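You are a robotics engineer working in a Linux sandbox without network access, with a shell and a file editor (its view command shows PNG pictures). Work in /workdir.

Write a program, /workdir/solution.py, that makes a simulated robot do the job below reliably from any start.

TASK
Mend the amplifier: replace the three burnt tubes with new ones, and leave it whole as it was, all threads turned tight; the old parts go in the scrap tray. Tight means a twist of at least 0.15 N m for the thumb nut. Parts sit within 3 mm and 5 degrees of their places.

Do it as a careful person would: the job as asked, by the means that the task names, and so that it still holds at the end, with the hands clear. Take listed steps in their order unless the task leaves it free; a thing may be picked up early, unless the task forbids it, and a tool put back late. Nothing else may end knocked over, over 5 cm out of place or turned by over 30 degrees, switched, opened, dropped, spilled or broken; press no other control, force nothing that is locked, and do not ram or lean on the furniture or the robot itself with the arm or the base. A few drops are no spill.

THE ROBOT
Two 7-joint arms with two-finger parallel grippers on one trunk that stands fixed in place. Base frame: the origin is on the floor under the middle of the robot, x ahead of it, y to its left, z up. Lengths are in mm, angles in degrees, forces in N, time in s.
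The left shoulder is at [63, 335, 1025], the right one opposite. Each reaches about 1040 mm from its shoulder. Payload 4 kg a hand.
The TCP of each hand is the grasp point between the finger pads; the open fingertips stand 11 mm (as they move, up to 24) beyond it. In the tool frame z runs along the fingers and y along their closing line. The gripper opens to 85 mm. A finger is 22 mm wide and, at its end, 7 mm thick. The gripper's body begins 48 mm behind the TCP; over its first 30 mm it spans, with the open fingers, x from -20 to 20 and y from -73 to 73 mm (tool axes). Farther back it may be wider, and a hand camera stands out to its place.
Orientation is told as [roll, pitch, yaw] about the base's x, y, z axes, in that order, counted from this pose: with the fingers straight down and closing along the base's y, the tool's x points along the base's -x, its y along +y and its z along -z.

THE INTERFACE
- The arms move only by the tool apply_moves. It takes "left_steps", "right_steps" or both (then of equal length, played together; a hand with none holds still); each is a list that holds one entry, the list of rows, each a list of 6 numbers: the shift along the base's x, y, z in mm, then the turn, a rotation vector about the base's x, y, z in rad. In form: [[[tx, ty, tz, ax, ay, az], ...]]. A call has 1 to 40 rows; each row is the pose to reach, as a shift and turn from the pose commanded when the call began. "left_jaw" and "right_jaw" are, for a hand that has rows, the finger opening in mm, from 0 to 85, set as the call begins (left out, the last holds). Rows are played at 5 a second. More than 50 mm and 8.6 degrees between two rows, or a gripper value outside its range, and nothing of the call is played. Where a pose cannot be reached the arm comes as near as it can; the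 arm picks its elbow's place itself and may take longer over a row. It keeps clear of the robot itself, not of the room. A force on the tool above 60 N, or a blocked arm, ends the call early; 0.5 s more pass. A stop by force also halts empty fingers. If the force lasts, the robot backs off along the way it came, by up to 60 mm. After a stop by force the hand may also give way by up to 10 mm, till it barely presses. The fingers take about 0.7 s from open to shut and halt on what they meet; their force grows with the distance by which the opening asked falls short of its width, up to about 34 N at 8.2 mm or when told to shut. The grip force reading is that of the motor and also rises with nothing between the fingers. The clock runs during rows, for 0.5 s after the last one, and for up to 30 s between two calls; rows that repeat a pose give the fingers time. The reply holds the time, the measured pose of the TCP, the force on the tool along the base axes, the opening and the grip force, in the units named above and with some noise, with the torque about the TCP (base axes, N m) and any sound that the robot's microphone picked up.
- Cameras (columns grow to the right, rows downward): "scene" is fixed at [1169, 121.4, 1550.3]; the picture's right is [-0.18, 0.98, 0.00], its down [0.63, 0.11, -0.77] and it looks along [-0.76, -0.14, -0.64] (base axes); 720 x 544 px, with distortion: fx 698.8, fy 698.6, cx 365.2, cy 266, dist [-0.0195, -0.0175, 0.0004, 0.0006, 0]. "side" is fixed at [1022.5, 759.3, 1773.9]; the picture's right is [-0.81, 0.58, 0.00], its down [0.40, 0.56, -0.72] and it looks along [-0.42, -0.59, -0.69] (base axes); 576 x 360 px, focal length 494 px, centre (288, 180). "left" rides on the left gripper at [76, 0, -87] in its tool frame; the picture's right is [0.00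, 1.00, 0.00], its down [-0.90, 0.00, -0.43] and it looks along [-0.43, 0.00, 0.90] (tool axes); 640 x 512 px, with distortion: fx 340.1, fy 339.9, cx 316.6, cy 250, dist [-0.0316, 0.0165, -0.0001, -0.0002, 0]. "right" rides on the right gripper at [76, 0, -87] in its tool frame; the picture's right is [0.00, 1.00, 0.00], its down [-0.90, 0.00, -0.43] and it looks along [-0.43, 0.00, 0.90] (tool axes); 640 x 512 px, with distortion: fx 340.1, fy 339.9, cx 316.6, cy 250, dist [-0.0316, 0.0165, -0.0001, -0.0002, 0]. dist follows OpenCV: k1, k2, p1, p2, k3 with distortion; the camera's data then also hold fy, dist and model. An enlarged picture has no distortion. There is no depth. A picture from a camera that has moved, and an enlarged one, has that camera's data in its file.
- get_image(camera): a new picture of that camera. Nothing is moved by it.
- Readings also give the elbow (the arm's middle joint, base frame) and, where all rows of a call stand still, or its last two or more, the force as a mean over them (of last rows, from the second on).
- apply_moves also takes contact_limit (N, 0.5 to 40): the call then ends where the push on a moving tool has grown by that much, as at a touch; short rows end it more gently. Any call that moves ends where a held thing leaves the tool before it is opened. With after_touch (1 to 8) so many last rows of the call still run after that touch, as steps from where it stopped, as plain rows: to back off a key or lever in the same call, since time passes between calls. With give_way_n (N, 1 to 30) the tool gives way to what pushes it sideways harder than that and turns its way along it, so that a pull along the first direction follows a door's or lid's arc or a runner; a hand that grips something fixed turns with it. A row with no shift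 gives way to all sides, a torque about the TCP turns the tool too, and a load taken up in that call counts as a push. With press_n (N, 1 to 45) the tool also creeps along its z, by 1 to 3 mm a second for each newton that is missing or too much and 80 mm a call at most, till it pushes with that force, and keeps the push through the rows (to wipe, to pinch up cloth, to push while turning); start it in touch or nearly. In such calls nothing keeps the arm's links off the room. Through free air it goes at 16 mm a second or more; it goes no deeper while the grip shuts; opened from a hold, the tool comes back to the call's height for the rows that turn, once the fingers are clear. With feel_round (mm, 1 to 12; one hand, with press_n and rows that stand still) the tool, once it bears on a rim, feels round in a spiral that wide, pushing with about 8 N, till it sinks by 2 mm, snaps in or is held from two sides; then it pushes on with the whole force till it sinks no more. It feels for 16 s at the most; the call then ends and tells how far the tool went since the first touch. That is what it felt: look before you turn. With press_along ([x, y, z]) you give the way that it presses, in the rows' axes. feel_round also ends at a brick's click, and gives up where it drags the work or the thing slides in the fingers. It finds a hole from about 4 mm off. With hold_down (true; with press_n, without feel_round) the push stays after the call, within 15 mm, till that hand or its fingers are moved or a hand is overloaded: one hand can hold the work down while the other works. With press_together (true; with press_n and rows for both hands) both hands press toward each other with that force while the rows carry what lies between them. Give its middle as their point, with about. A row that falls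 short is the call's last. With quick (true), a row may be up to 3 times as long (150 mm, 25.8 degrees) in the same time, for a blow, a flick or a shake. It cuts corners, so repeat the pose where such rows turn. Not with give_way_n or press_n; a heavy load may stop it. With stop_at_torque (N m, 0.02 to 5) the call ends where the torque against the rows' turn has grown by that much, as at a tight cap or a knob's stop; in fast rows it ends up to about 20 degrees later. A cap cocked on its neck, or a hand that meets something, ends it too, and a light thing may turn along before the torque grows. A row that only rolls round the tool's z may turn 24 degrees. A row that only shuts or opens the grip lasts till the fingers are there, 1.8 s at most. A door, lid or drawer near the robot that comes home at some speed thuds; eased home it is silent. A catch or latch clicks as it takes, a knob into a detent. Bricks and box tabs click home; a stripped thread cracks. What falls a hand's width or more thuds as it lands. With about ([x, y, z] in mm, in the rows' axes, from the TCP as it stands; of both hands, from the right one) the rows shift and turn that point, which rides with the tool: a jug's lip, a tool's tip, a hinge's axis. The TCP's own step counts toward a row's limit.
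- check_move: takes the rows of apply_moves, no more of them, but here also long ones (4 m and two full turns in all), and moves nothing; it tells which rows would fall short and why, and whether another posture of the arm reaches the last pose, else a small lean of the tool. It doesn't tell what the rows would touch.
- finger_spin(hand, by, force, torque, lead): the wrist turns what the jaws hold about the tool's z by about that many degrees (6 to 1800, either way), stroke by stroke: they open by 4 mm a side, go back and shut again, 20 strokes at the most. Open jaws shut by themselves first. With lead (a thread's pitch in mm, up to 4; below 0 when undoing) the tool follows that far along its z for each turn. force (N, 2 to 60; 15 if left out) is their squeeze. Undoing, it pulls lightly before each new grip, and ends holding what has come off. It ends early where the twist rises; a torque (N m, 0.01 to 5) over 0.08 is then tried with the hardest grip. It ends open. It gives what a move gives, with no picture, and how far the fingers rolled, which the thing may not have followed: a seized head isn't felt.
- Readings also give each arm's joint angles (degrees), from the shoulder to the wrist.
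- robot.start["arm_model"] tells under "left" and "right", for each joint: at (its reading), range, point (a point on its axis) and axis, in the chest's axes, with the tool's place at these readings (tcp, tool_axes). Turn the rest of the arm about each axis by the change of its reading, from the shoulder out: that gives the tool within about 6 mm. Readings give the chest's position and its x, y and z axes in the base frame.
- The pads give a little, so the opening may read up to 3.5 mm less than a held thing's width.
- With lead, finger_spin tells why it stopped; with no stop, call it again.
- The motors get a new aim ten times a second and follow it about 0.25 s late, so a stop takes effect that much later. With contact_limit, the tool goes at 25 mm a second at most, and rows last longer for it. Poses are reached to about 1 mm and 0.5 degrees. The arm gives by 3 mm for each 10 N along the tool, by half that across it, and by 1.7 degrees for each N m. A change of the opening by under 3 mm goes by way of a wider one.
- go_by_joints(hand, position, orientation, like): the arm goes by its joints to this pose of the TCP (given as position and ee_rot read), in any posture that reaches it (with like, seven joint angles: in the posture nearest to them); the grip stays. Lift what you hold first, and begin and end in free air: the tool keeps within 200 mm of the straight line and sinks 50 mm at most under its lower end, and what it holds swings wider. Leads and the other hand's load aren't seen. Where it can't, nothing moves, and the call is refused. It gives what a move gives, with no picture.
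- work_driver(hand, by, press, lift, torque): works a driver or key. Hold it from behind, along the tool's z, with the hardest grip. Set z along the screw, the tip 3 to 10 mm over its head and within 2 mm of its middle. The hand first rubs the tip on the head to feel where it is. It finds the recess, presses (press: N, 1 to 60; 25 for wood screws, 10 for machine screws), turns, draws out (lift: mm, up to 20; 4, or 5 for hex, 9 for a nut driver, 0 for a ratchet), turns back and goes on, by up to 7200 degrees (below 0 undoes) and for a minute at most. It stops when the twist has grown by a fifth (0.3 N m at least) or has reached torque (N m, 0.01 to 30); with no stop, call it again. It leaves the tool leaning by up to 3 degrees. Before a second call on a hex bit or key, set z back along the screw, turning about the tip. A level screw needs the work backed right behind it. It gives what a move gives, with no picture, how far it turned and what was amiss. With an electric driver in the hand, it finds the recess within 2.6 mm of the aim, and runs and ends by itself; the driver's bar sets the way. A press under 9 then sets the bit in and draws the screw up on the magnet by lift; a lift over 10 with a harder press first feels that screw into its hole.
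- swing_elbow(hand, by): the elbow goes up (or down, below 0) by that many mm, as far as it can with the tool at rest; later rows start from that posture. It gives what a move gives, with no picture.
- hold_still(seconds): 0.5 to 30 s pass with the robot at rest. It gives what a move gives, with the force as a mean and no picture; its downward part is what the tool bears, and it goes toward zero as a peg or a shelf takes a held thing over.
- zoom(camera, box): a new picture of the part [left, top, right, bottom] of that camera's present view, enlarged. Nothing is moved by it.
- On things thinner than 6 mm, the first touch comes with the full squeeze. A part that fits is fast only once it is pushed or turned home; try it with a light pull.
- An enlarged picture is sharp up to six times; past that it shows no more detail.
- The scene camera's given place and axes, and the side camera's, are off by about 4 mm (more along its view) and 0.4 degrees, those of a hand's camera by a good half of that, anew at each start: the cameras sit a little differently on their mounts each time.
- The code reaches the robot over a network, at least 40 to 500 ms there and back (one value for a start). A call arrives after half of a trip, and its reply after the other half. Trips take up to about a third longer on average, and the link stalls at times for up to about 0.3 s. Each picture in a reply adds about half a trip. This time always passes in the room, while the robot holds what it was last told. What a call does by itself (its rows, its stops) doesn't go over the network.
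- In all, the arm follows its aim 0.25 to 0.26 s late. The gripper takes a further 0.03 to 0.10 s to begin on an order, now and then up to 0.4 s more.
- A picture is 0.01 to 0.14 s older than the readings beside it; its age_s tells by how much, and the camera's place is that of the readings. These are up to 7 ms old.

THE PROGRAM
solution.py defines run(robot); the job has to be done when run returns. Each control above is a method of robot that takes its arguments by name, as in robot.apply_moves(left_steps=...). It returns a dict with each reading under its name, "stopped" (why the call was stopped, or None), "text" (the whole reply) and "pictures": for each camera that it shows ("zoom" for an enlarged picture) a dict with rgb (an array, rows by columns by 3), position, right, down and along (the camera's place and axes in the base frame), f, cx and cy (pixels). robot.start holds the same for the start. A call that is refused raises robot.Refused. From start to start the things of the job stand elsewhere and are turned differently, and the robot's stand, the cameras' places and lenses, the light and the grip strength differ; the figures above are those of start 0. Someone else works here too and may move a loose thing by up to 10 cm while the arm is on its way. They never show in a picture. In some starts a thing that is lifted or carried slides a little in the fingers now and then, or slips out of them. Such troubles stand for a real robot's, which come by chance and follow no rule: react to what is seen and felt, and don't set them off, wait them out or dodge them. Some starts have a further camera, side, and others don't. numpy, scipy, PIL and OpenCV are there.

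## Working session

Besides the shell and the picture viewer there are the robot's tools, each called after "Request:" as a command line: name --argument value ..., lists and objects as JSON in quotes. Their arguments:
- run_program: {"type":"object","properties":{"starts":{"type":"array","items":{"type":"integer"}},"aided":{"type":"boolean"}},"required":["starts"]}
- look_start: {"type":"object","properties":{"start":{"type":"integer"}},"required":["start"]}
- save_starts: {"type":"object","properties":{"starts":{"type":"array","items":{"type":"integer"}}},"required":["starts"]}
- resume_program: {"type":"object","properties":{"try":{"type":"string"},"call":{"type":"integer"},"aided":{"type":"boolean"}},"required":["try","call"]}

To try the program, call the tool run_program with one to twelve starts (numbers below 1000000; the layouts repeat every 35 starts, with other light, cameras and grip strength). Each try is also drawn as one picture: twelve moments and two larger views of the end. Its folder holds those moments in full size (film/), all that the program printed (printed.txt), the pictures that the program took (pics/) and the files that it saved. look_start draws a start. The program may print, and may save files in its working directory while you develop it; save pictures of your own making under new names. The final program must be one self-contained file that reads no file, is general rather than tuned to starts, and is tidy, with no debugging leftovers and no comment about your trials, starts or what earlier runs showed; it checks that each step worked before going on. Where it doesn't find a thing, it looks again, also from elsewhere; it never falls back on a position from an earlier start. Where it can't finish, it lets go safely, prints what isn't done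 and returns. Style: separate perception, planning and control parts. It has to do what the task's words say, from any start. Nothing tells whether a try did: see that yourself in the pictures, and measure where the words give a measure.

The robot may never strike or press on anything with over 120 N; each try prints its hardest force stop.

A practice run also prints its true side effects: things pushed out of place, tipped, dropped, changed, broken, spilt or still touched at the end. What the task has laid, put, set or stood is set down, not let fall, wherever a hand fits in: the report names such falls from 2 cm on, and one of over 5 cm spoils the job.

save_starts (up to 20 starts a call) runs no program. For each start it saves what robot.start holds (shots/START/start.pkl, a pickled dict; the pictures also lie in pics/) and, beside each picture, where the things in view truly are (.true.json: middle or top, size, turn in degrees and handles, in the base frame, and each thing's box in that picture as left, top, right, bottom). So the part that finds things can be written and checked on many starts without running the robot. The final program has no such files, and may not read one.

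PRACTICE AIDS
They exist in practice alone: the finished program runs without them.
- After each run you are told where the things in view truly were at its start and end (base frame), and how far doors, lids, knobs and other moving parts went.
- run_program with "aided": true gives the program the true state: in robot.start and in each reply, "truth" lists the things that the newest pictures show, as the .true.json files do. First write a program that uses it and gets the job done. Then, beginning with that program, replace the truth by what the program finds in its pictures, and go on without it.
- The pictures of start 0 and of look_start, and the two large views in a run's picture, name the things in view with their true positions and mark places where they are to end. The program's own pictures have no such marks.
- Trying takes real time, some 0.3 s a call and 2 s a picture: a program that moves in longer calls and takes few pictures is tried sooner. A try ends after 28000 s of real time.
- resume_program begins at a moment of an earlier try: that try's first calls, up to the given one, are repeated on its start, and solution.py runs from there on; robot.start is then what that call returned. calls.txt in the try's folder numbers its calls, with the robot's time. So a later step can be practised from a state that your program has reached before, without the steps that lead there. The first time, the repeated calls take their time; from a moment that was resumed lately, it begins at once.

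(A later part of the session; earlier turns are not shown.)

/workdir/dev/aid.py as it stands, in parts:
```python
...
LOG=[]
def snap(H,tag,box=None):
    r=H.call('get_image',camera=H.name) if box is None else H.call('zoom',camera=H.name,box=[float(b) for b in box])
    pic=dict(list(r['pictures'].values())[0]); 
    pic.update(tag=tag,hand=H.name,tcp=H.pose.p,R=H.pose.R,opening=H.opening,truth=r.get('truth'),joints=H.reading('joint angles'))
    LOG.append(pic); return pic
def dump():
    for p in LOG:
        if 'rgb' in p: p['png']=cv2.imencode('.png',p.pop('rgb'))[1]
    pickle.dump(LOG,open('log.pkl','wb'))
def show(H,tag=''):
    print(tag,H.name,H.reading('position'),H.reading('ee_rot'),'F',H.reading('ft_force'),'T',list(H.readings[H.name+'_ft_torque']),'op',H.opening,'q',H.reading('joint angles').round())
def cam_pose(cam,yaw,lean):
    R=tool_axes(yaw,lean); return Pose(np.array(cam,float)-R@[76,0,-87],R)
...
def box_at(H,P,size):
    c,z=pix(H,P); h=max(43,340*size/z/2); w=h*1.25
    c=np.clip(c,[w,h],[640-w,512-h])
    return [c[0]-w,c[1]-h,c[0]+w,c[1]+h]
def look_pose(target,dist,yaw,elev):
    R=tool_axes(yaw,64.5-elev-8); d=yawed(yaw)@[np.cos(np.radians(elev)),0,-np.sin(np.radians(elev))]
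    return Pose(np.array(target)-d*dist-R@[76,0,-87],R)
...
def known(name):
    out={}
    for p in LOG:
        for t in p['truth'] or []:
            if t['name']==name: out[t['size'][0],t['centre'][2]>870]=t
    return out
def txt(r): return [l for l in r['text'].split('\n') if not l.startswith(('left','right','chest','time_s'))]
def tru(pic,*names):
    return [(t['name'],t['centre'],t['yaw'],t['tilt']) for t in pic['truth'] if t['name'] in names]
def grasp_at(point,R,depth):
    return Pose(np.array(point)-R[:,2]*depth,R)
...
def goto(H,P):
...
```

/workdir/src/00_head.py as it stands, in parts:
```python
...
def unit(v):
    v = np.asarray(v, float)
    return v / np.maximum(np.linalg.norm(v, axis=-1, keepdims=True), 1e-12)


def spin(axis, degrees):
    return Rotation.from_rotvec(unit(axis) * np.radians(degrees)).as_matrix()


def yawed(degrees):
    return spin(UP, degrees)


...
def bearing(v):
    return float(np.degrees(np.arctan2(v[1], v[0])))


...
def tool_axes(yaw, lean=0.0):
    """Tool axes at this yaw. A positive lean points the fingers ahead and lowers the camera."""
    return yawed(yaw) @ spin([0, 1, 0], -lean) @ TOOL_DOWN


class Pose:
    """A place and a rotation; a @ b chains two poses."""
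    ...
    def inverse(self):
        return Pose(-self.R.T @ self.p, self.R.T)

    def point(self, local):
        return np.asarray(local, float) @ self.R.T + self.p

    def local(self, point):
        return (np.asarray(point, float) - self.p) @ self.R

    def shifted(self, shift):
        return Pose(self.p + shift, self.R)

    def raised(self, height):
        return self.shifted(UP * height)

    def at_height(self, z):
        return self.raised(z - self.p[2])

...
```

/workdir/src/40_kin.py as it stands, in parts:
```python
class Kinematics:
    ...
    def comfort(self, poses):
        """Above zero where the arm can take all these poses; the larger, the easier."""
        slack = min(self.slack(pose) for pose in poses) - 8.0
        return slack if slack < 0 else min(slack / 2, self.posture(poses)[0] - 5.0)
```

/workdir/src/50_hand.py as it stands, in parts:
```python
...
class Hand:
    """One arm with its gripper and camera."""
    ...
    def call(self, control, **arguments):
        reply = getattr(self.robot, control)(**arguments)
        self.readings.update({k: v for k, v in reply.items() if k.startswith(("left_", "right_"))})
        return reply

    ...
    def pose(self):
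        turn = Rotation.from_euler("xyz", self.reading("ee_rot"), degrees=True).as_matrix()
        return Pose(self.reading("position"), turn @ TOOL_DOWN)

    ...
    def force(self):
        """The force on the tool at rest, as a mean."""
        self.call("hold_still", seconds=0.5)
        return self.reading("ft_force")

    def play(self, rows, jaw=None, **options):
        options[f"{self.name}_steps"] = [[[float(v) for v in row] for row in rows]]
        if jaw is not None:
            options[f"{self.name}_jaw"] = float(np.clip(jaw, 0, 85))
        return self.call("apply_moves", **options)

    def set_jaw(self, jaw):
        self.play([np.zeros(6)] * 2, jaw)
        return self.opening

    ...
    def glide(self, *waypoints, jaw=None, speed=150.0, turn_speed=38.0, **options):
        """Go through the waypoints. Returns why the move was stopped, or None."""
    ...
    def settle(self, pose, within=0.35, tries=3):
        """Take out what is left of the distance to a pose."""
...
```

View /workdir/m.png

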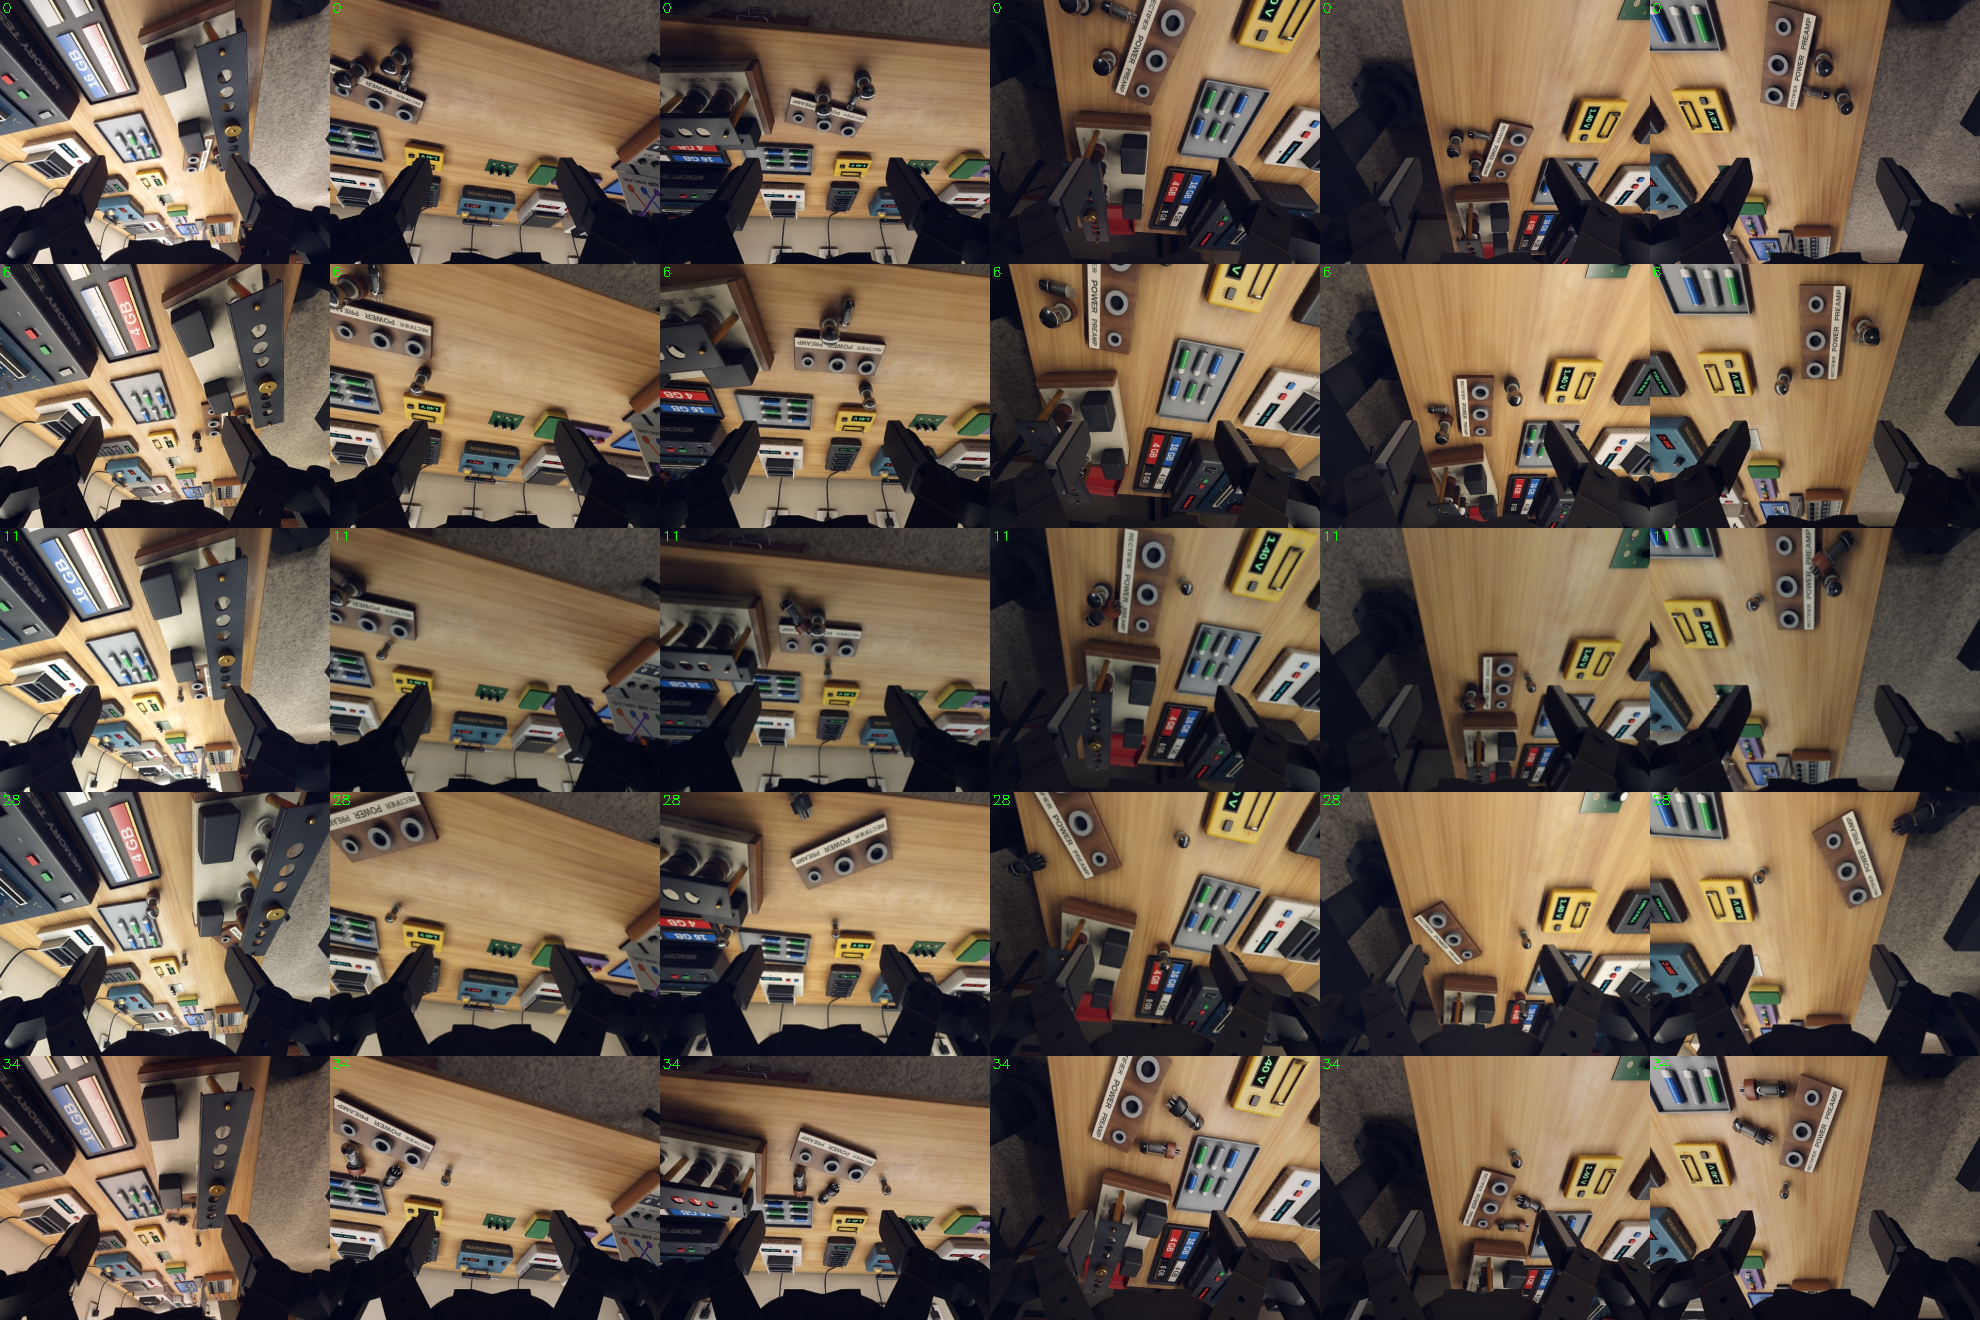

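View /workdir/m2.png

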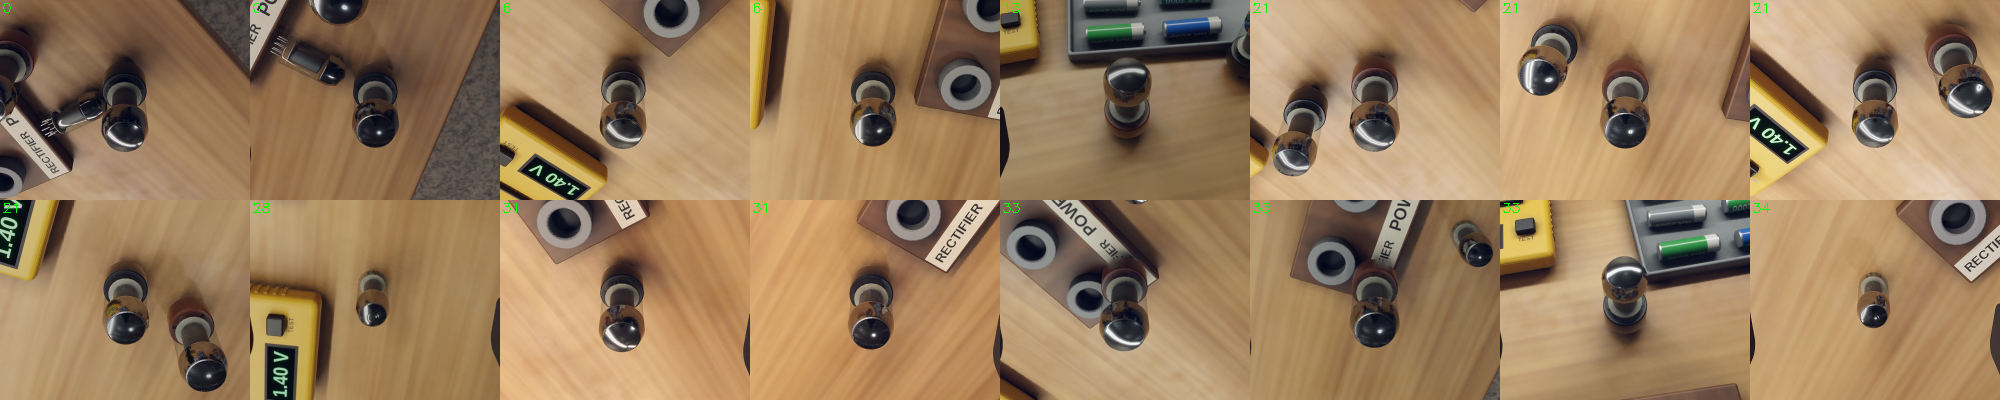

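```bash
cd /workdir && cat >> dev/aid.py <<'EOF'
import builtins
def print(*a,**k):
    with open('log.txt','a') as f: builtins.print(*a,file=f,**k)
def survey(robot,L,R):
    L.glide(L.pose.at_height(1170)); goto(L,Pose([350,450,1150],tool_axes(40)))
    R.glide(R.pose.at_height(1170))
    for c,y,l in [([420,-300,1230],-10,10),([400,-60,1230],20,10)]:
        goto(R,cam_pose(c,y,l)); snap(R,'over')
    N=np.array(list(known('tube guard').values())[0]['centre'])+[0,0,6]; ay=list(known('tube guard').values())[0]['yaw']+90
    def calib(H):
        for y,es in [(0,[60,50,40]),(90,[70,60,50,90,100,110,120]),(180,[95,105,115,125]),(270,[70,60,50,90,100,110,120])][::1 if H is L else -1]:
            for e in es:
                P=look_pose(N,200,ay+y,e)
                if H.arm.comfort([P])>3 and P.p[2]>1010: break
            else: continue
            goto(H,P);H.call('hold_still',seconds=0.5); snap(H,'guard')
    calib(R)
    def scan(H,c,y,l):
        P=cam_pose(c,y,l)
        for k in range(12):
            if H.arm.comfort([P])>3: break
            P=P.shifted(unit((H.arm.shoulder-P.p)*[1,1,0])*15)
        goto(H,P)
        snap(H,'scan');snap(H,'scanz',[0,20,330,284]);snap(H,'scanz',[310,20,640,284])
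    ys=N[1]
    scan(R,[650,ys-200,1130],75,20)
    goto(R,Pose([380,-420,1130],tool_axes(-50)))
    scan(L,[420,ys+430,1110],15,18);scan(L,[420,ys+230,1110],5,18)
    calib(L)
    scan(L,[660,ys+330,1120],-80,10);scan(L,[620,ys+540,1110],-90,10);scan(L,[620,ys+170,1130],90,10)
    for t in [t for k,t in known('tube').items() if not k[1]]:
        c=np.array(t['centre']); b=bearing(c-L.arm.shoulder); n=0
        for y,e in [(b+50,62),(b+110,62),(b+180,112),(b+180,122),(b+30,50),(b+180,132)]:
            P=look_pose(c,300,y,e)
            if L.arm.comfort([P])<3 or P.p[2]<(1000 if np.hypot(*(P.p-N)[:2])<260 else 940): continue
            a=L.pose
            L.glide(a.at_height(max(a.p[2],1050)));goto(L,P.at_height(max(P.p[2],1050)));L.glide(P)
            snap(L,'tube',box_at(L,c,130)); n+=1
            if n==2: break
    L.glide(L.pose.at_height(1100))
    return N,ay
def travel(H,P,z):
    a=H.pose; H.glide(a.at_height(max(z,a.p[2]))); goto(H,P.at_height(max(z,P.p[2])))
    s=H.glide(P,contact_limit=None) if 0 else H.glide(P)
    if s: print('TRAVEL STOP',s)
def latest(name,size=None,near=None):
    for p in LOG[::-1]:
        ts=[t for t in p['truth'] or [] if t['name']==name and (size is None or t['size'][0]==size) and (near is None or near(t))]
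        if ts: return ts[0]
EOF
cat > dev/c5.py <<'EOF'
def run(robot):
    rd=dict(robot.start); L=Hand(robot,'left',rd); R=Hand(robot,'right',rd)
    PL,PR=Pose([350,450,1150],tool_axes(50)),Pose([380,-420,1130],tool_axes(-50))
    try:
        N,ay=survey(robot,L,R); goto(L,PL)
        a,b=np.array(latest('burnt tube',32)['centre']),np.array(latest('tube',21,lambda t:t['centre'][2]>870)['centre'])
        ay=(ay+bearing(a-b)-90)/2; A=Pose([N[0],N[1],800],yawed(ay))
        t=latest('scrap tray'); ty=t['yaw']+90;T=Pose(np.r_[t['centre'][:2],804],yawed(ty))
        P=Pose(A.point([0,0,170]),tool_axes(ay-150))
        R.set_jaw(45);travel(R,P.raised(40),1050);snap(R,'nut',box_at(R,A.point([0,0,150]),70));R.glide(P,contact_limit=6);R.settle(P);show(R)
        for i in range(4):
            r=R.call('finger_spin',hand='right',by=-1800,force=20,lead=-1.0);print(txt(r),r['time_s']);show(R)
            if r['stopped']: break
        R.glide(R.pose.raised(22),speed=40);snap(R,'nutheld',[250,270,390,382])
        P=Pose(T.point([0,52,26]),tool_axes(ty-180))
        travel(R,P.raised(12),1010);snap(R,'nutheld',[250,270,390,382]);print(R.glide(P.raised(-5),contact_limit=3));show(R,'nut down')
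        R.set_jaw(40);R.glide(R.pose.raised(60));print(tru(snap(R,'nutdown'),'thumb nut'))
        G=grasp_at(A.point([0,0,138]),tool_axes(ay-90,-15),10)
        R.set_jaw(70);travel(R,G.raised(50),1010);snap(R,'guard1');R.glide(G,contact_limit=6);R.settle(G);R.set_jaw(0);show(R,'guard');snap(R,'guardheld')
        R.glide(G.raised(52),speed=40);G2=G.shifted(A.R@[71.5,0,0])
        R.glide(G2.raised(52),speed=80);R.glide(G2.raised(-20),speed=80);R.settle(G2.raised(-20));print(tru(snap(R,'guardheld'),'tube guard'))
        print(R.glide(G2.raised(-60),contact_limit=3));show(R,'guard down');R.set_jaw(70);R.glide(R.pose.raised(110));print(tru(snap(R,'guarddown'),'tube guard'))
        assert latest('tube guard')['centre'][2]<905
        for u,top,lane,tilt in [(82,131,40,55),(36,127,-40,55),(-40,105,0,50)]:
            G=grasp_at(A.point([0,u,top-16]),tool_axes(ay+90,12),11)
            R.set_jaw(44);travel(R,G.raised(50),1010);snap(R,'burnt');print(R.glide(G,contact_limit=6));R.settle(G);R.set_jaw(0);show(R,'tube');snap(R,'burntheld',[226,205,406,349])
            held=G.inverse()@Pose(A.point([0,u,52.5]))
            R.glide(G.raised(20),speed=20);show(R,'pulled')
            D=Pose(T.point([lane,10,9]),yawed(ty-90)@spin([0,1,0],tilt)@yawed(-(ay+90)))@held.inverse()
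            print('comfort',R.arm.comfort([D]))
            travel(R,D.raised(30),1045);print(tru(snap(R,'burntheld',[226,205,406,349]),'burnt tube'));print(R.glide(D.raised(-8),contact_limit=3));show(R,'laid');print(R.pose.p-D.p)
            R.set_jaw(40);R.glide(R.pose.raised(80));print(tru(snap(R,'tray'),'burnt tube','thumb nut'))
        R.glide(R.pose.at_height(1050));goto(R,PR)
        L.set_jaw(85);travel(L,look_pose(A.point([0,20,60]),260,ay-90,65),1050);snap(L,'sockets')
        for size,u,h,offs in [(30,36,74.5,[(0,3),(0,2),(2,0),(0,-2),(-2,0),(0,1),(0,0)]),(32,82,78.5,[(0,3.5)]),(21,-40,53,[(0,3),(0,2),(2,0),(0,-2),(-2,0),(0,1),(0,0)])]:
            t=latest('tube',size,lambda t:t['centre'][2]<870);c=np.array(t['centre']);z0=800 if c[2]-h/2<807 else 814
            ys=[y for y in (-90,-60,-120,-30,0,-150) if L.arm.comfort([grasp_at([c[0],c[1],z0+h-14],tool_axes(ay+y,12),11).raised(k) for k in(0,80)])>0]
            if t['tilt']>5 or not ys: print('skip',size);continue
            G=grasp_at([c[0],c[1],z0+h-14],tool_axes(ay+ys[0],12),11)
            L.set_jaw(55);travel(L,G.raised(70),1020)
            snap(L,'pre',box_at(L,c,110));c2=np.array(latest('tube',size,lambda t:t['centre'][2]<870)['centre'])
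            if np.linalg.norm(c2-c)>2: print('MOVED',c,c2);G=G.shifted(c2-c);c=c2;L.glide(G.raised(70))
            L.glide(G,contact_limit=5);L.settle(G);L.set_jaw(0);show(L,'grasp');snap(L,'held0',[226,205,406,349])
            held=L.pose.inverse()@Pose([c[0],c[1],z0],yawed(ys[0]+90))
            S=Pose(A.point([0,u,52.5]))@held.inverse()
            L.glide(G.raised(20),speed=40)
            travel(L,S.raised(25),1045);L.settle(S.raised(25));snap(L,'held1',[226,205,406,349]);snap(L,'hover')
            t=latest('tube',size,lambda t:np.linalg.norm(t['centre']-L.pose.p)<70);print('in hand',size,t and (A.local(t['centre'])-[0,u,52.5+25+h/2],t['tilt']))
            if t is None: print('LOST',tru(LOG[-1],'tube'));continue
            for dv,du in offs:
                Q=S.shifted(A.R@[dv,du,0]);L.glide(Q.raised(13),speed=40);L.settle(Q.raised(13))
                st=L.glide(Q.raised(-2),speed=8,contact_limit=4); f=L.force()
                print('off',dv,du,'stop' if st else 'free',A.R.T@(L.pose.p-S.p),f)
                if u==82 or L.pose.p[2]-S.p[2]<5: break
                L.glide(L.pose.raised(6),speed=40)
            if L.pose.p[2]-S.p[2]>=5:
                r=L.play([np.zeros(6)]*2,press_n=12,feel_round=5,press_along=[0,0,-1]);print(txt(r),r['time_s'],A.R.T@(L.pose.p-S.p),L.force())
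            for lim in (4,8,12):
                if L.force()[2]>10: break
                r=L.play([[0,0,-k,0,0,0] for k in (1.5,3,4.5,6,7.5,9)],contact_limit=lim);print('push',lim,bool(r['stopped']),[x for x in txt(r) if not x.startswith('stop')],A.R.T@(L.pose.p-S.p),L.force())
            snap(L,'in',[226,205,406,349]);t=latest('tube',size,lambda t:np.linalg.norm(t['centre']-L.pose.p)<70);print('in',t and (A.local(t['centre'])-[0,u,52.5+h/2],t['tilt']))
            for k in range(7):
                L.play([[0,0,1.0,0,0,0]]*2); f=L.force(); print(' pull',round(L.pose.p[2]-S.p[2],1),f)
                if f[2]<-1.5: break
            L.play([[0,0,-k,0,0,0] for k in (1.5,3,4.5,6,7.5,9)],contact_limit=8)
            L.set_jaw(44);L.glide(L.pose.raised(70));snap(L,'done');t=latest('tube',size,lambda t:np.linalg.norm(t['centre']-A.point([0,u,90]))<35);print('done',t and (A.local(t['centre'])-[0,u,52.5+h/2],t['tilt']))
        L.glide(L.pose.at_height(1050));goto(L,PL)
        R.set_jaw(72);G0=grasp_at(A.point([0,0,138]),tool_axes(ay-90,-15),10)
        travel(R,G0.shifted(A.R@[71.5,0,0]).raised(45),1030);snap(R,'guard2');t=latest('tube guard');print(t)
        dy=t['yaw']+90-ay; G=grasp_at(t['centre'],tool_axes(ay+dy-90,-15),10)
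        print(R.glide(G,contact_limit=6));R.settle(G);R.set_jaw(0);show(R,'guard');snap(R,'guardheld')
        R.glide(G.raised(20),speed=40);R.glide(G.at_height(G0.p[2]+52));R.glide(G0.raised(52),speed=80);R.glide(G0.raised(27),speed=60);R.settle(G0.raised(27));snap(R,'guardover')
        t=latest('tube guard');print('over',A.local(t['centre']),t['yaw']+90-ay,t['tilt'])
        print(R.glide(G0.raised(-4),speed=15,contact_limit=4),A.R.T@(R.pose.p-G0.p),R.force())
        if R.pose.p[2]-G0.p[2]>3:
            r=R.play([np.zeros(6)]*2,press_n=8,feel_round=4,press_along=[0,0,-1]);print(txt(r),A.R.T@(R.pose.p-G0.p),R.force())
        R.set_jaw(70);R.glide(R.pose.raised(70));snap(R,'guardback');t=latest('tube guard');print('back',A.local(t['centre']),t['yaw']+90-ay,t['tilt'])
        assert t['centre'][2]<940
        P=Pose(T.point([0,52,26]),tool_axes(ty-180));R.set_jaw(40);travel(R,P.raised(70),1010);snap(R,'nut2',box_at(R,T.point([0,52,10]),70))
        c=np.array(latest('thumb nut')['centre']);P=Pose(c+[0,0,19],tool_axes(ty-180));R.glide(P.raised(20));print(R.glide(P,contact_limit=5));R.settle(P);R.set_jaw(0);show(R,'nut');snap(R,'nutheld',[250,270,390,382])
        P=Pose(A.point([0,0,170]),tool_axes(ay-150));R.glide(R.pose.raised(20),speed=40);travel(R,P.raised(24),1010);R.settle(P.raised(24));snap(R,'nutover',[250,250,390,362])
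        t=latest('thumb nut');print('over',A.local(t['centre']),t['tilt'])
        print(R.glide(P,speed=10,contact_limit=3),A.R.T@(R.pose.p-P.p),R.force());snap(R,'nuton',[250,250,390,362])
        for i in range(5):
            r=R.call('finger_spin',hand='right',by=1800,force=20,lead=1.0,torque=0.25);print(txt(r),r['time_s']);show(R);snap(R,'nutspin',[250,250,390,362]);t=latest('thumb nut');print(A.local(t['centre']),t['yaw'],t['tilt'])
            if r['stopped']: break
        R.set_jaw(45);R.glide(R.pose.raised(80));snap(R,'end')
    except Exception as e:
        import traceback;print(traceback.format_exc())
    finally: dump()
EOF
cat src/00_head.py src/40_kin.py src/50_hand.py dev/aid.py dev/c5.py > solution.py; python3 -m py_compile solution.py
```

```text
(no output)
```

Request:
run_program --starts '[1,4,7,17,22,25,26,29]' --aided true

```text
start 1: the program ran to its end; ended at 837 s after 432 calls; force stops 0; side effects: none; picture: runs/013_start1/film.png
truly, at the start (base frame, mm): headphone amplifier middle [588.0, -15.0, 880.0], turned -90.0 degrees; tube guard middle [564.0, -14.0, 938.0], turned -90.0 degrees; tube middle [681.0, 365.0, 839.0], turned 74.0 degrees; tube middle [634.0, 171.0, 851.0], turned -58.0 degrees; tube middle [509.0, 277.0, 826.0], turned -104.0 degrees; tube middle [564.0, -96.0, 879.0], turned -90.0 degrees; thumb nut middle [564.0, -14.0, 951.0], turned -90.0 degrees; burnt tube middle [565.0, 68.0, 892.0], turned -90.0 degrees; burnt tube middle [565.0, 22.0, 890.0], turned -90.0 degrees; burnt tube middle [564.0, -54.0, 879.0], turned -90.0 degrees; tamp scrap top [581.0, -261.0, 804.0], turned -97.0 degrees; tube holder middle [592.0, 241.0, 813.0], turned -83.0 degrees; scrap tray middle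 [581.0, -261.0, 815.0], turned -97.0 degrees; rechargeable battery middle [746.0, 118.0, 811.0], turned -89.0 degrees; rechargeable battery middle [746.0, 184.0, 811.0], turned -90.0 degrees
truly, at the end (base frame, mm): headphone amplifier middle [588.0, -14.0, 880.0], turned -90.0 degrees; tube guard middle [564.0, -14.0, 938.0], turned -90.0 degrees; tube middle [565.0, 68.0, 892.0], turned 74.0 degrees; tube middle [564.0, 22.0, 890.0], turned -57.0 degrees; tube middle [564.0, -54.0, 879.0], turned -105.0 degrees; tube middle [564.0, -96.0, 879.0], turned -90.0 degrees; thumb nut middle [582.0, -239.0, 811.0], turned 64.0 degrees; burnt tube middle [628.0, -319.0, 820.0], turned -11.0 degrees; burnt tube middle [523.0, -301.0, 819.0], turned 177.0 degrees; burnt tube middle [571.0, -296.0, 815.0], turned 173.0 degrees; tamp scrap top [579.0, -273.0, 804.0], turned -97.0 degrees; memory stick middle [741.0, -97.0, 807.0], turned -90.0 degrees; rechargeable battery middle [746.0, 118.0, 811.0], turned -89.0 degrees; memory stick middle [791.0, -97.0, 807.0], turned -90.0 degrees; rechargeable battery middle [781.0, 117.0, 811.0], turned -91.0 degrees; tube holder middle [592.0, 241.0, 813.0], turned -83.0 degrees
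truly, parts that move: test rig test button slides from 0 (shut) to 3 (open) mm: -0 at the start, -0 to -0 on the way, -0 at the end; test rig stop button slides from 0 (shut) to 3 (open) mm: -0 at the start, -0 to -0 on the way, -0 at the end; test rig power switch turns from 0 (shut) to 24 (open) degrees: -0 at the start, -0 to -0 on the way, -0 at the end; battery tester test button slides from 0 (shut) to 3 (open) mm: -0 at the start, -0 to -0 on the way, -0 at the end; tester cradle contact spring slides from 0 (shut) to 2 (open) mm: -0 at the start, -0 to -0 on the way, -0 at the end

start 4: the program ran to its end; ended at 1043 s after 417 calls; force stops 0; side effects: none; picture: runs/013_start4/film.png
truly, at the start (base frame, mm): headphone amplifier middle [588.0, -86.0, 880.0], turned -85.0 degrees; tube guard middle [564.0, -88.0, 938.0], turned -85.0 degrees; tube middle [578.0, 308.0, 839.0], turned 52.0 degrees; tube middle [511.0, 177.0, 837.0], turned 150.0 degrees; tube middle [741.0, 108.0, 826.0], turned 178.0 degrees; tube middle [571.0, -170.0, 879.0], turned -85.0 degrees; thumb nut middle [564.0, -88.0, 951.0], turned -85.0 degrees; burnt tube middle [556.0, -7.0, 892.0], turned -85.0 degrees; burnt tube middle [560.0, -53.0, 890.0], turned -85.0 degrees; burnt tube middle [567.0, -128.0, 879.0], turned -85.0 degrees; tamp scrap top [568.0, -362.0, 804.0], turned -81.0 degrees; tube holder middle [615.0, 183.0, 813.0], turned -91.0 degrees; scrap tray middle [568.0, -362.0, 815.0], turned -81.0 degrees; rechargeable battery middle [752.0, 41.0, 811.0], turned -110.0 degrees
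truly, at the end (base frame, mm): headphone amplifier middle [587.0, -86.0, 880.0], turned -85.0 degrees; tube guard middle [563.0, -89.0, 938.0], turned -85.0 degrees; tube middle [556.0, -7.0, 892.0], turned 52.0 degrees; tube middle [560.0, -52.0, 890.0], turned 150.0 degrees; tube middle [567.0, -128.0, 879.0], turned 169.0 degrees; tube middle [571.0, -170.0, 879.0], turned -85.0 degrees; thumb nut middle [559.0, -315.0, 811.0], turned -83.0 degrees; burnt tube middle [624.0, -382.0, 820.0], turned 6.0 degrees; burnt tube middle [530.0, -391.0, 819.0], turned -141.0 degrees; burnt tube middle [561.0, -379.0, 815.0], turned -171.0 degrees; tamp scrap top [567.0, -351.0, 804.0], turned -80.0 degrees; memory stick middle [741.0, -196.0, 807.0], turned -90.0 degrees; rechargeable battery middle [752.0, 41.0, 811.0], turned -110.0 degrees; rechargeable battery middle [784.0, 28.0, 811.0], turned -112.0 degrees; memory stick middle [791.0, -196.0, 807.0], turned -90.0 degrees; scrap tray middle [567.0, -351.0, 815.0], turned -80.0 degrees
truly, parts that move: test rig power switch turns from 0 (shut) to 24 (open) degrees: -0 at the start, -0 to -0 on the way, -0 at the end; test rig test button slides from 0 (shut) to 3 (open) mm: -0 at the start, -0 to -0 on the way, -0 at the end; test rig stop button slides from 0 (shut) to 3 (open) mm: -0 at the start, -0 to -0 on the way, -0 at the end; battery tester test button slides from 0 (shut) to 3 (open) mm: -0 at the start, -0 to -0 on the way, -0 at the end; tester cradle contact spring slides from 0 (shut) to 2 (open) mm: -0 at the start, -0 to -0 on the way, -0 at the end

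start 7: the program ran to its end; ended at 957 s after 441 calls; force stops 1, the hardest at 60 N; side effects: none; picture: runs/013_start7/film.png
truly, at the start (base frame, mm): headphone amplifier middle [620.0, -103.0, 880.0], turned -83.0 degrees; tube guard middle [597.0, -106.0, 938.0], turned -83.0 degrees; tube middle [701.0, 288.0, 839.0], turned -135.0 degrees; tube middle [747.0, 38.0, 837.0], turned -97.0 degrees; tube middle [589.0, 67.0, 826.0], turned 21.0 degrees; tube middle [607.0, -187.0, 879.0], turned -83.0 degrees; thumb nut middle [597.0, -106.0, 951.0], turned -83.0 degrees; burnt tube middle [586.0, -24.0, 892.0], turned -83.0 degrees; burnt tube middle [592.0, -70.0, 890.0], turned -83.0 degrees; burnt tube middle [602.0, -145.0, 879.0], turned -83.0 degrees; tamp scrap top [612.0, -358.0, 804.0], turned -81.0 degrees; tube holder middle [657.0, 157.0, 813.0], turned -90.0 degrees
truly, at the end (base frame, mm): headphone amplifier middle [623.0, -152.0, 880.0], turned -75.0 degrees; tube guard middle [590.0, -99.0, 932.0], turned -83.0 degrees; tube middle [578.0, -79.0, 892.0], turned -126.0 degrees; tube middle [747.0, 38.0, 837.0], turned -97.0 degrees; tube middle [603.0, -142.0, 882.0], turned 17.0 degrees; tube middle [621.0, -237.0, 879.0], turned -75.0 degrees; thumb nut middle [606.0, -312.0, 811.0], turned 117.0 degrees; burnt tube middle [659.0, -405.0, 820.0], turned 174.0 degrees; burnt tube middle [568.0, -417.0, 819.0], turned -168.0 degrees; burnt tube middle [612.0, -398.0, 815.0], turned -171.0 degrees; tamp scrap top [619.0, -382.0, 804.0], turned -81.0 degrees; memory stick middle [791.0, -197.0, 807.0], turned -90.0 degrees; rechargeable battery middle [796.0, 18.0, 811.0], turned -89.0 degrees; rechargeable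 battery middle [831.0, 17.0, 811.0], turned -91.0 degrees; memory stick middle [841.0, -197.0, 807.0], turned -90.0 degrees; tube holder middle [657.0, 157.0, 813.0], turned -90.0 degrees
truly, parts that move: battery tester test button slides from 0 (shut) to 3 (open) mm: -0 at the start, -0 to -0 on the way, -0 at the end; tester cradle contact spring slides from 0 (shut) to 2 (open) mm: -0 at the start, -0 to -0 on the way, -0 at the end; test rig power switch turns from 0 (shut) to 24 (open) degrees: -0 at the start, -0 to -0 on the way, -0 at the end

start 17: the program ran to its end; ended at 887 s after 420 calls; force stops 0; side effects: none; picture: runs/013_start17/film.png
truly, at the start (base frame, mm): headphone amplifier middle [568.0, -147.0, 880.0], turned -93.0 degrees; tube guard middle [544.0, -146.0, 938.0], turned -93.0 degrees; tube middle [715.0, 120.0, 839.0], turned -15.0 degrees; tube middle [628.0, 46.0, 851.0], turned -99.0 degrees; tube middle [508.0, 83.0, 826.0], turned -97.0 degrees; tube middle [540.0, -228.0, 879.0], turned -93.0 degrees; thumb nut middle [544.0, -146.0, 951.0], turned -93.0 degrees; burnt tube middle [548.0, -64.0, 892.0], turned -93.0 degrees; burnt tube middle [546.0, -110.0, 890.0], turned -93.0 degrees; burnt tube middle [542.0, -186.0, 879.0], turned -93.0 degrees; tamp scrap top [608.0, -425.0, 804.0], turned -97.0 degrees; tube holder middle [616.0, 122.0, 813.0], turned -76.0 degrees; rechargeable battery middle [745.0, 34.0, 811.0], turned -90.0 degrees; rechargeable battery middle [746.0, -32.0, 811.0], turned -89.0 degrees; rechargeable battery middle [778.0, 35.0, 811.0], turned -93.0 degrees; rechargeable battery middle [781.0, -33.0, 811.0], turned -91.0 degrees
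truly, at the end (base frame, mm): headphone amplifier middle [568.0, -147.0, 880.0], turned -93.0 degrees; tube guard middle [544.0, -146.0, 938.0], turned -93.0 degrees; tube middle [548.0, -64.0, 892.0], turned -16.0 degrees; tube middle [546.0, -110.0, 890.0], turned -99.0 degrees; tube middle [542.0, -186.0, 879.0], turned -97.0 degrees; tube middle [540.0, -228.0, 879.0], turned -93.0 degrees; thumb nut middle [612.0, -376.0, 811.0], turned 65.0 degrees; burnt tube middle [652.0, -458.0, 820.0], turned -10.0 degrees; burnt tube middle [559.0, -445.0, 819.0], turned -179.0 degrees; burnt tube middle [599.0, -442.0, 815.0], turned 174.0 degrees; tamp scrap top [608.0, -424.0, 804.0], turned -96.0 degrees; memory stick middle [741.0, -247.0, 807.0], turned -90.0 degrees; rechargeable battery middle [746.0, -32.0, 811.0], turned -89.0 degrees; rechargeable battery middle [781.0, -33.0, 811.0], turned -91.0 degrees; rechargeable battery middle [745.0, 34.0, 811.0], turned -90.0 degrees; memory stick middle [791.0, -247.0, 807.0], turned -90.0 degrees
truly, parts that move: test rig power switch turns from 0 (shut) to 24 (open) degrees: -0 at the start, -0 to -0 on the way, -0 at the end; test rig stop button slides from 0 (shut) to 3 (open) mm: -0 at the start, -0 to -0 on the way, -0 at the end; test rig test button slides from 0 (shut) to 3 (open) mm: -0 at the start, -0 to -0 on the way, -0 at the end; battery tester test button slides from 0 (shut) to 3 (open) mm: -0 at the start, -0 to -0 on the way, -0 at the end; tester cradle contact spring slides from 0 (shut) to 2 (open) mm: -0 at the start, -0 to -0 on the way, -0 at the end

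start 22: the program ran to its end; ended at 938 s after 418 calls; force stops 1, the hardest at 60 N; side effects: none; picture: runs/013_start22/film.png
truly, at the start (base frame, mm): headphone amplifier middle [552.0, -13.0, 880.0], turned -83.0 degrees; tube guard middle [529.0, -16.0, 938.0], turned -83.0 degrees; tube middle [614.0, 414.0, 839.0], turned 87.0 degrees; tube middle [684.0, 117.0, 837.0], turned -27.0 degrees; tube middle [528.0, 283.0, 826.0], turned -100.0 degrees; tube middle [539.0, -98.0, 879.0], turned -83.0 degrees; thumb nut middle [529.0, -16.0, 951.0], turned -83.0 degrees; burnt tube middle [518.0, 65.0, 892.0], turned -83.0 degrees; burnt tube middle [524.0, 19.0, 890.0], turned -83.0 degrees; burnt tube middle [534.0, -56.0, 879.0], turned -83.0 degrees; tamp scrap top [586.0, -260.0, 804.0], turned -88.0 degrees; scrap tray middle [586.0, -260.0, 815.0], turned -88.0 degrees
truly, at the end (base frame, mm): headphone amplifier middle [552.0, -13.0, 880.0], turned -83.0 degrees; tube guard middle [529.0, -16.0, 938.0], turned -83.0 degrees; tube middle [518.0, 65.0, 892.0], turned 85.0 degrees; tube middle [524.0, 19.0, 890.0], turned -28.0 degrees; tube middle [534.0, -56.0, 879.0], turned -99.0 degrees; tube middle [539.0, -98.0, 879.0], turned -83.0 degrees; thumb nut middle [586.0, -188.0, 811.0], turned 74.0 degrees; burnt tube middle [643.0, -285.0, 820.0], turned -6.0 degrees; burnt tube middle [538.0, -283.0, 819.0], turned -174.0 degrees; burnt tube middle [591.0, -273.0, 815.0], turned -176.0 degrees; tamp scrap top [590.0, -251.0, 804.0], turned -88.0 degrees; memory stick middle [741.0, -97.0, 807.0], turned -90.0 degrees; scrap tray middle [590.0, -251.0, 815.0], turned -88.0 degrees; rechargeable battery middle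 [746.0, 118.0, 811.0], turned -89.0 degrees; memory stick middle [791.0, -97.0, 807.0], turned -90.0 degrees; rechargeable battery middle [781.0, 117.0, 811.0], turned -91.0 degrees
truly, parts that move: test rig test button slides from 0 (shut) to 3 (open) mm: -0 at the start, -0 to -0 on the way, -0 at the end; test rig stop button slides from 0 (shut) to 3 (open) mm: -0 at the start, -0 to -0 on the way, -0 at the end; test rig power switch turns from 0 (shut) to 24 (open) degrees: -0 at the start, -0 to -0 on the way, -0 at the end; battery tester test button slides from 0 (shut) to 3 (open) mm: -0 at the start, -0 to -0 on the way, -0 at the end; tester cradle contact spring slides from 0 (shut) to 2 (open) mm: -0 at the start, -0 to -0 on the way, -0 at the end

start 25: the program ran to its end; ended at 969 s after 416 calls; force stops 0; side effects: none; picture: runs/013_start25/film.png
truly, at the start (base frame, mm): headphone amplifier middle [558.0, -17.0, 880.0], turned -87.0 degrees; tube guard middle [534.0, -18.0, 938.0], turned -87.0 degrees; tube middle [523.0, 282.0, 839.0], turned 154.0 degrees; tube middle [580.0, 155.0, 837.0], turned -5.0 degrees; tube middle [694.0, 291.0, 826.0], turned 14.0 degrees; tube middle [538.0, -100.0, 879.0], turned -87.0 degrees; thumb nut middle [534.0, -18.0, 951.0], turned -87.0 degrees; burnt tube middle [530.0, 63.0, 892.0], turned -87.0 degrees; burnt tube middle [532.0, 17.0, 890.0], turned -87.0 degrees; burnt tube middle [536.0, -58.0, 879.0], turned -87.0 degrees; tamp scrap top [558.0, -291.0, 804.0], turned -92.0 degrees; scrap tray middle [558.0, -291.0, 815.0], turned -92.0 degrees; tube holder middle [641.0, 296.0, 813.0], turned -75.0 degrees; rechargeable battery middle [746.0, 184.0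, 811.0], turned -90.0 degrees; rechargeable battery middle [746.0, 118.0, 811.0], turned -89.0 degrees
truly, at the end (base frame, mm): headphone amplifier middle [558.0, -17.0, 880.0], turned -87.0 degrees; tube guard middle [534.0, -19.0, 938.0], turned -87.0 degrees; tube middle [530.0, 63.0, 892.0], turned 154.0 degrees; tube middle [532.0, 18.0, 890.0], turned -6.0 degrees; tube middle [536.0, -58.0, 879.0], turned 16.0 degrees; tube middle [538.0, -100.0, 879.0], turned -87.0 degrees; thumb nut middle [526.0, -43.0, 951.0], turned 148.0 degrees; burnt tube middle [604.0, -327.0, 820.0], turned -172.0 degrees; burnt tube middle [505.0, -325.0, 819.0], turned 179.0 degrees; burnt tube middle [552.0, -317.0, 815.0], turned 178.0 degrees; tamp scrap top [561.0, -293.0, 804.0], turned -92.0 degrees; memory stick middle [741.0, -97.0, 807.0], turned -90.0 degrees; rechargeable battery middle [746.0, 118.0, 811.0], turned -89.0 degrees; memory stick middle [791.0, -97.0, 807.0], turned -90.0 degrees; scrap tray middle [561.0, -293.0, 815.0], turned -92.0 degrees; rechargeable battery middle [781.0, 117.0, 811.0], turned -91.0 degrees
truly, parts that move: test rig test button slides from 0 (shut) to 3 (open) mm: -0 at the start, -0 to -0 on the way, -0 at the end; test rig stop button slides from 0 (shut) to 3 (open) mm: -0 at the start, -0 to -0 on the way, -0 at the end; test rig power switch turns from 0 (shut) to 24 (open) degrees: -0 at the start, -0 to -0 on the way, -0 at the end; battery tester test button slides from 0 (shut) to 3 (open) mm: -0 at the start, -0 to -0 on the way, -0 at the end; tester cradle contact spring slides from 0 (shut) to 2 (open) mm: -0 at the start, -0 to -0 on the way, -0 at the end

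start 26: the program ran to its end; ended at 1139 s after 459 calls; force stops 0; side effects: none; picture: runs/013_start26/film.png
truly, at the start (base frame, mm): headphone amplifier middle [628.0, -40.0, 880.0], turned -78.0 degrees; tube guard middle [605.0, -45.0, 938.0], turned -78.0 degrees; tube middle [570.0, 193.0, 839.0], turned 41.0 degrees; tube middle [725.0, 193.0, 837.0], turned 147.0 degrees; tube middle [623.0, 355.0, 826.0], turned 131.0 degrees; tube middle [621.0, -125.0, 879.0], turned -78.0 degrees; thumb nut middle [605.0, -45.0, 951.0], turned -78.0 degrees; burnt tube middle [588.0, 35.0, 892.0], turned -78.0 degrees; burnt tube middle [597.0, -10.0, 890.0], turned -78.0 degrees; burnt tube middle [613.0, -84.0, 879.0], turned -78.0 degrees; tamp scrap top [616.0, -312.0, 804.0], turned -88.0 degrees; tube holder middle [630.0, 211.0, 813.0], turned -85.0 degrees
truly, at the end (base frame, mm): headphone amplifier middle [636.0, 43.0, 880.0], turned -86.0 degrees; tube guard middle [612.0, 41.0, 938.0], turned -86.0 degrees; tube middle [606.0, 123.0, 892.0], turned 34.0 degrees; tube middle [610.0, 77.0, 890.0], turned 139.0 degrees; tube middle [615.0, 1.0, 879.0], turned 124.0 degrees; tube middle [619.0, -41.0, 879.0], turned -86.0 degrees; thumb nut middle [612.0, 41.0, 957.0], turned 82.0 degrees; burnt tube middle [662.0, -340.0, 819.0], turned -11.0 degrees; burnt tube middle [564.0, -349.0, 819.0], turned -176.0 degrees; burnt tube middle [614.0, -319.0, 815.0], turned -179.0 degrees; tamp scrap top [616.0, -307.0, 804.0], turned -88.0 degrees; memory stick middle [791.0, -147.0, 807.0], turned -90.0 degrees; rechargeable battery middle [796.0, 68.0, 811.0], turned -89.0 degrees; rechargeable battery middle [831.0, 67.0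, 811.0], turned -91.0 degrees; rechargeable battery middle [795.0, 134.0, 811.0], turned -90.0 degrees; memory stick middle [841.0, -147.0, 807.0], turned -90.0 degrees
truly, parts that move: test rig power switch turns from 0 (shut) to 24 (open) degrees: -0 at the start, -0 to -0 on the way, -0 at the end; battery tester test button slides from 0 (shut) to 3 (open) mm: -0 at the start, -0 to -0 on the way, -0 at the end; tester cradle contact spring slides from 0 (shut) to 2 (open) mm: -0 at the start, -0 to -0 on the way, -0 at the end

start 29: the program ran to its end; ended at 963 s after 422 calls; force stops 0; side effects: tamp nut on the floor; picture: runs/013_start29/film.png
truly, at the start (base frame, mm): headphone amplifier middle [565.0, -1.0, 880.0], turned -94.0 degrees; tube guard middle [541.0, 1.0, 938.0], turned -94.0 degrees; tube middle [678.0, 188.0, 839.0], turned 36.0 degrees; tube middle [699.0, 17.0, 837.0], turned 7.0 degrees; tube middle [544.0, 172.0, 826.0], turned -162.0 degrees; tube middle [535.0, -81.0, 879.0], turned -94.0 degrees; thumb nut middle [541.0, 1.0, 951.0], turned -94.0 degrees; burnt tube middle [548.0, 83.0, 892.0], turned -94.0 degrees; burnt tube middle [544.0, 37.0, 890.0], turned -94.0 degrees; burnt tube middle [538.0, -39.0, 879.0], turned -94.0 degrees; tamp scrap top [568.0, -255.0, 804.0], turned -84.0 degrees
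truly, at the end (base frame, mm): headphone amplifier middle [551.0, 156.0, 880.0], turned -112.0 degrees; tube guard middle [555.0, 146.0, 877.0], turned -114.0 degrees; tube middle [561.0, 241.0, 892.0], turned 18.0 degrees; tube middle [543.0, 199.0, 890.0], turned -10.0 degrees; tube middle [514.0, 128.0, 879.0], turned 180.0 degrees; tube middle [498.0, 90.0, 879.0], turned -112.0 degrees; thumb nut middle [606.0, 725.0, 11.0], turned -142.0 degrees; burnt tube middle [623.0, -280.0, 820.0], turned 2.0 degrees; burnt tube middle [522.0, -284.0, 819.0], turned -169.0 degrees; burnt tube middle [577.0, -269.0, 815.0], turned 6.0 degrees; tamp scrap top [568.0, -250.0, 804.0], turned -84.0 degrees; memory stick middle [741.0, -96.0, 807.0], turned -90.0 degrees; rechargeable battery middle [746.0, 118.0, 811.0], turned -89.0 degrees; scrap tray middle [568.0, -250.0, 815.0], turned -84.0 degrees; rechargeable battery middle [781.0, 117.0, 811.0], turned -91.0 degrees; rechargeable battery middle [745.0, 184.0, 811.0], turned -90.0 degrees
truly, parts that move: test rig test button slides from 0 (shut) to 3 (open) mm: -0 at the start, -0 to -0 on the way, -0 at the end; test rig power switch turns from 0 (shut) to 24 (open) degrees: -0 at the start, -0 to -0 on the way, -0 at the end; test rig stop button slides from 0 (shut) to 3 (open) mm: -0 at the start, -0 to -0 on the way, -0 at the end; battery tester test button slides from 0 (shut) to 3 (open) mm: -0 at the start, -0 to -0 on the way, -0 at the end; tester cradle contact spring slides from 0 (shut) to 2 (open) mm: -0 at the start, -0 to -0 on the way, -0 at the end
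```

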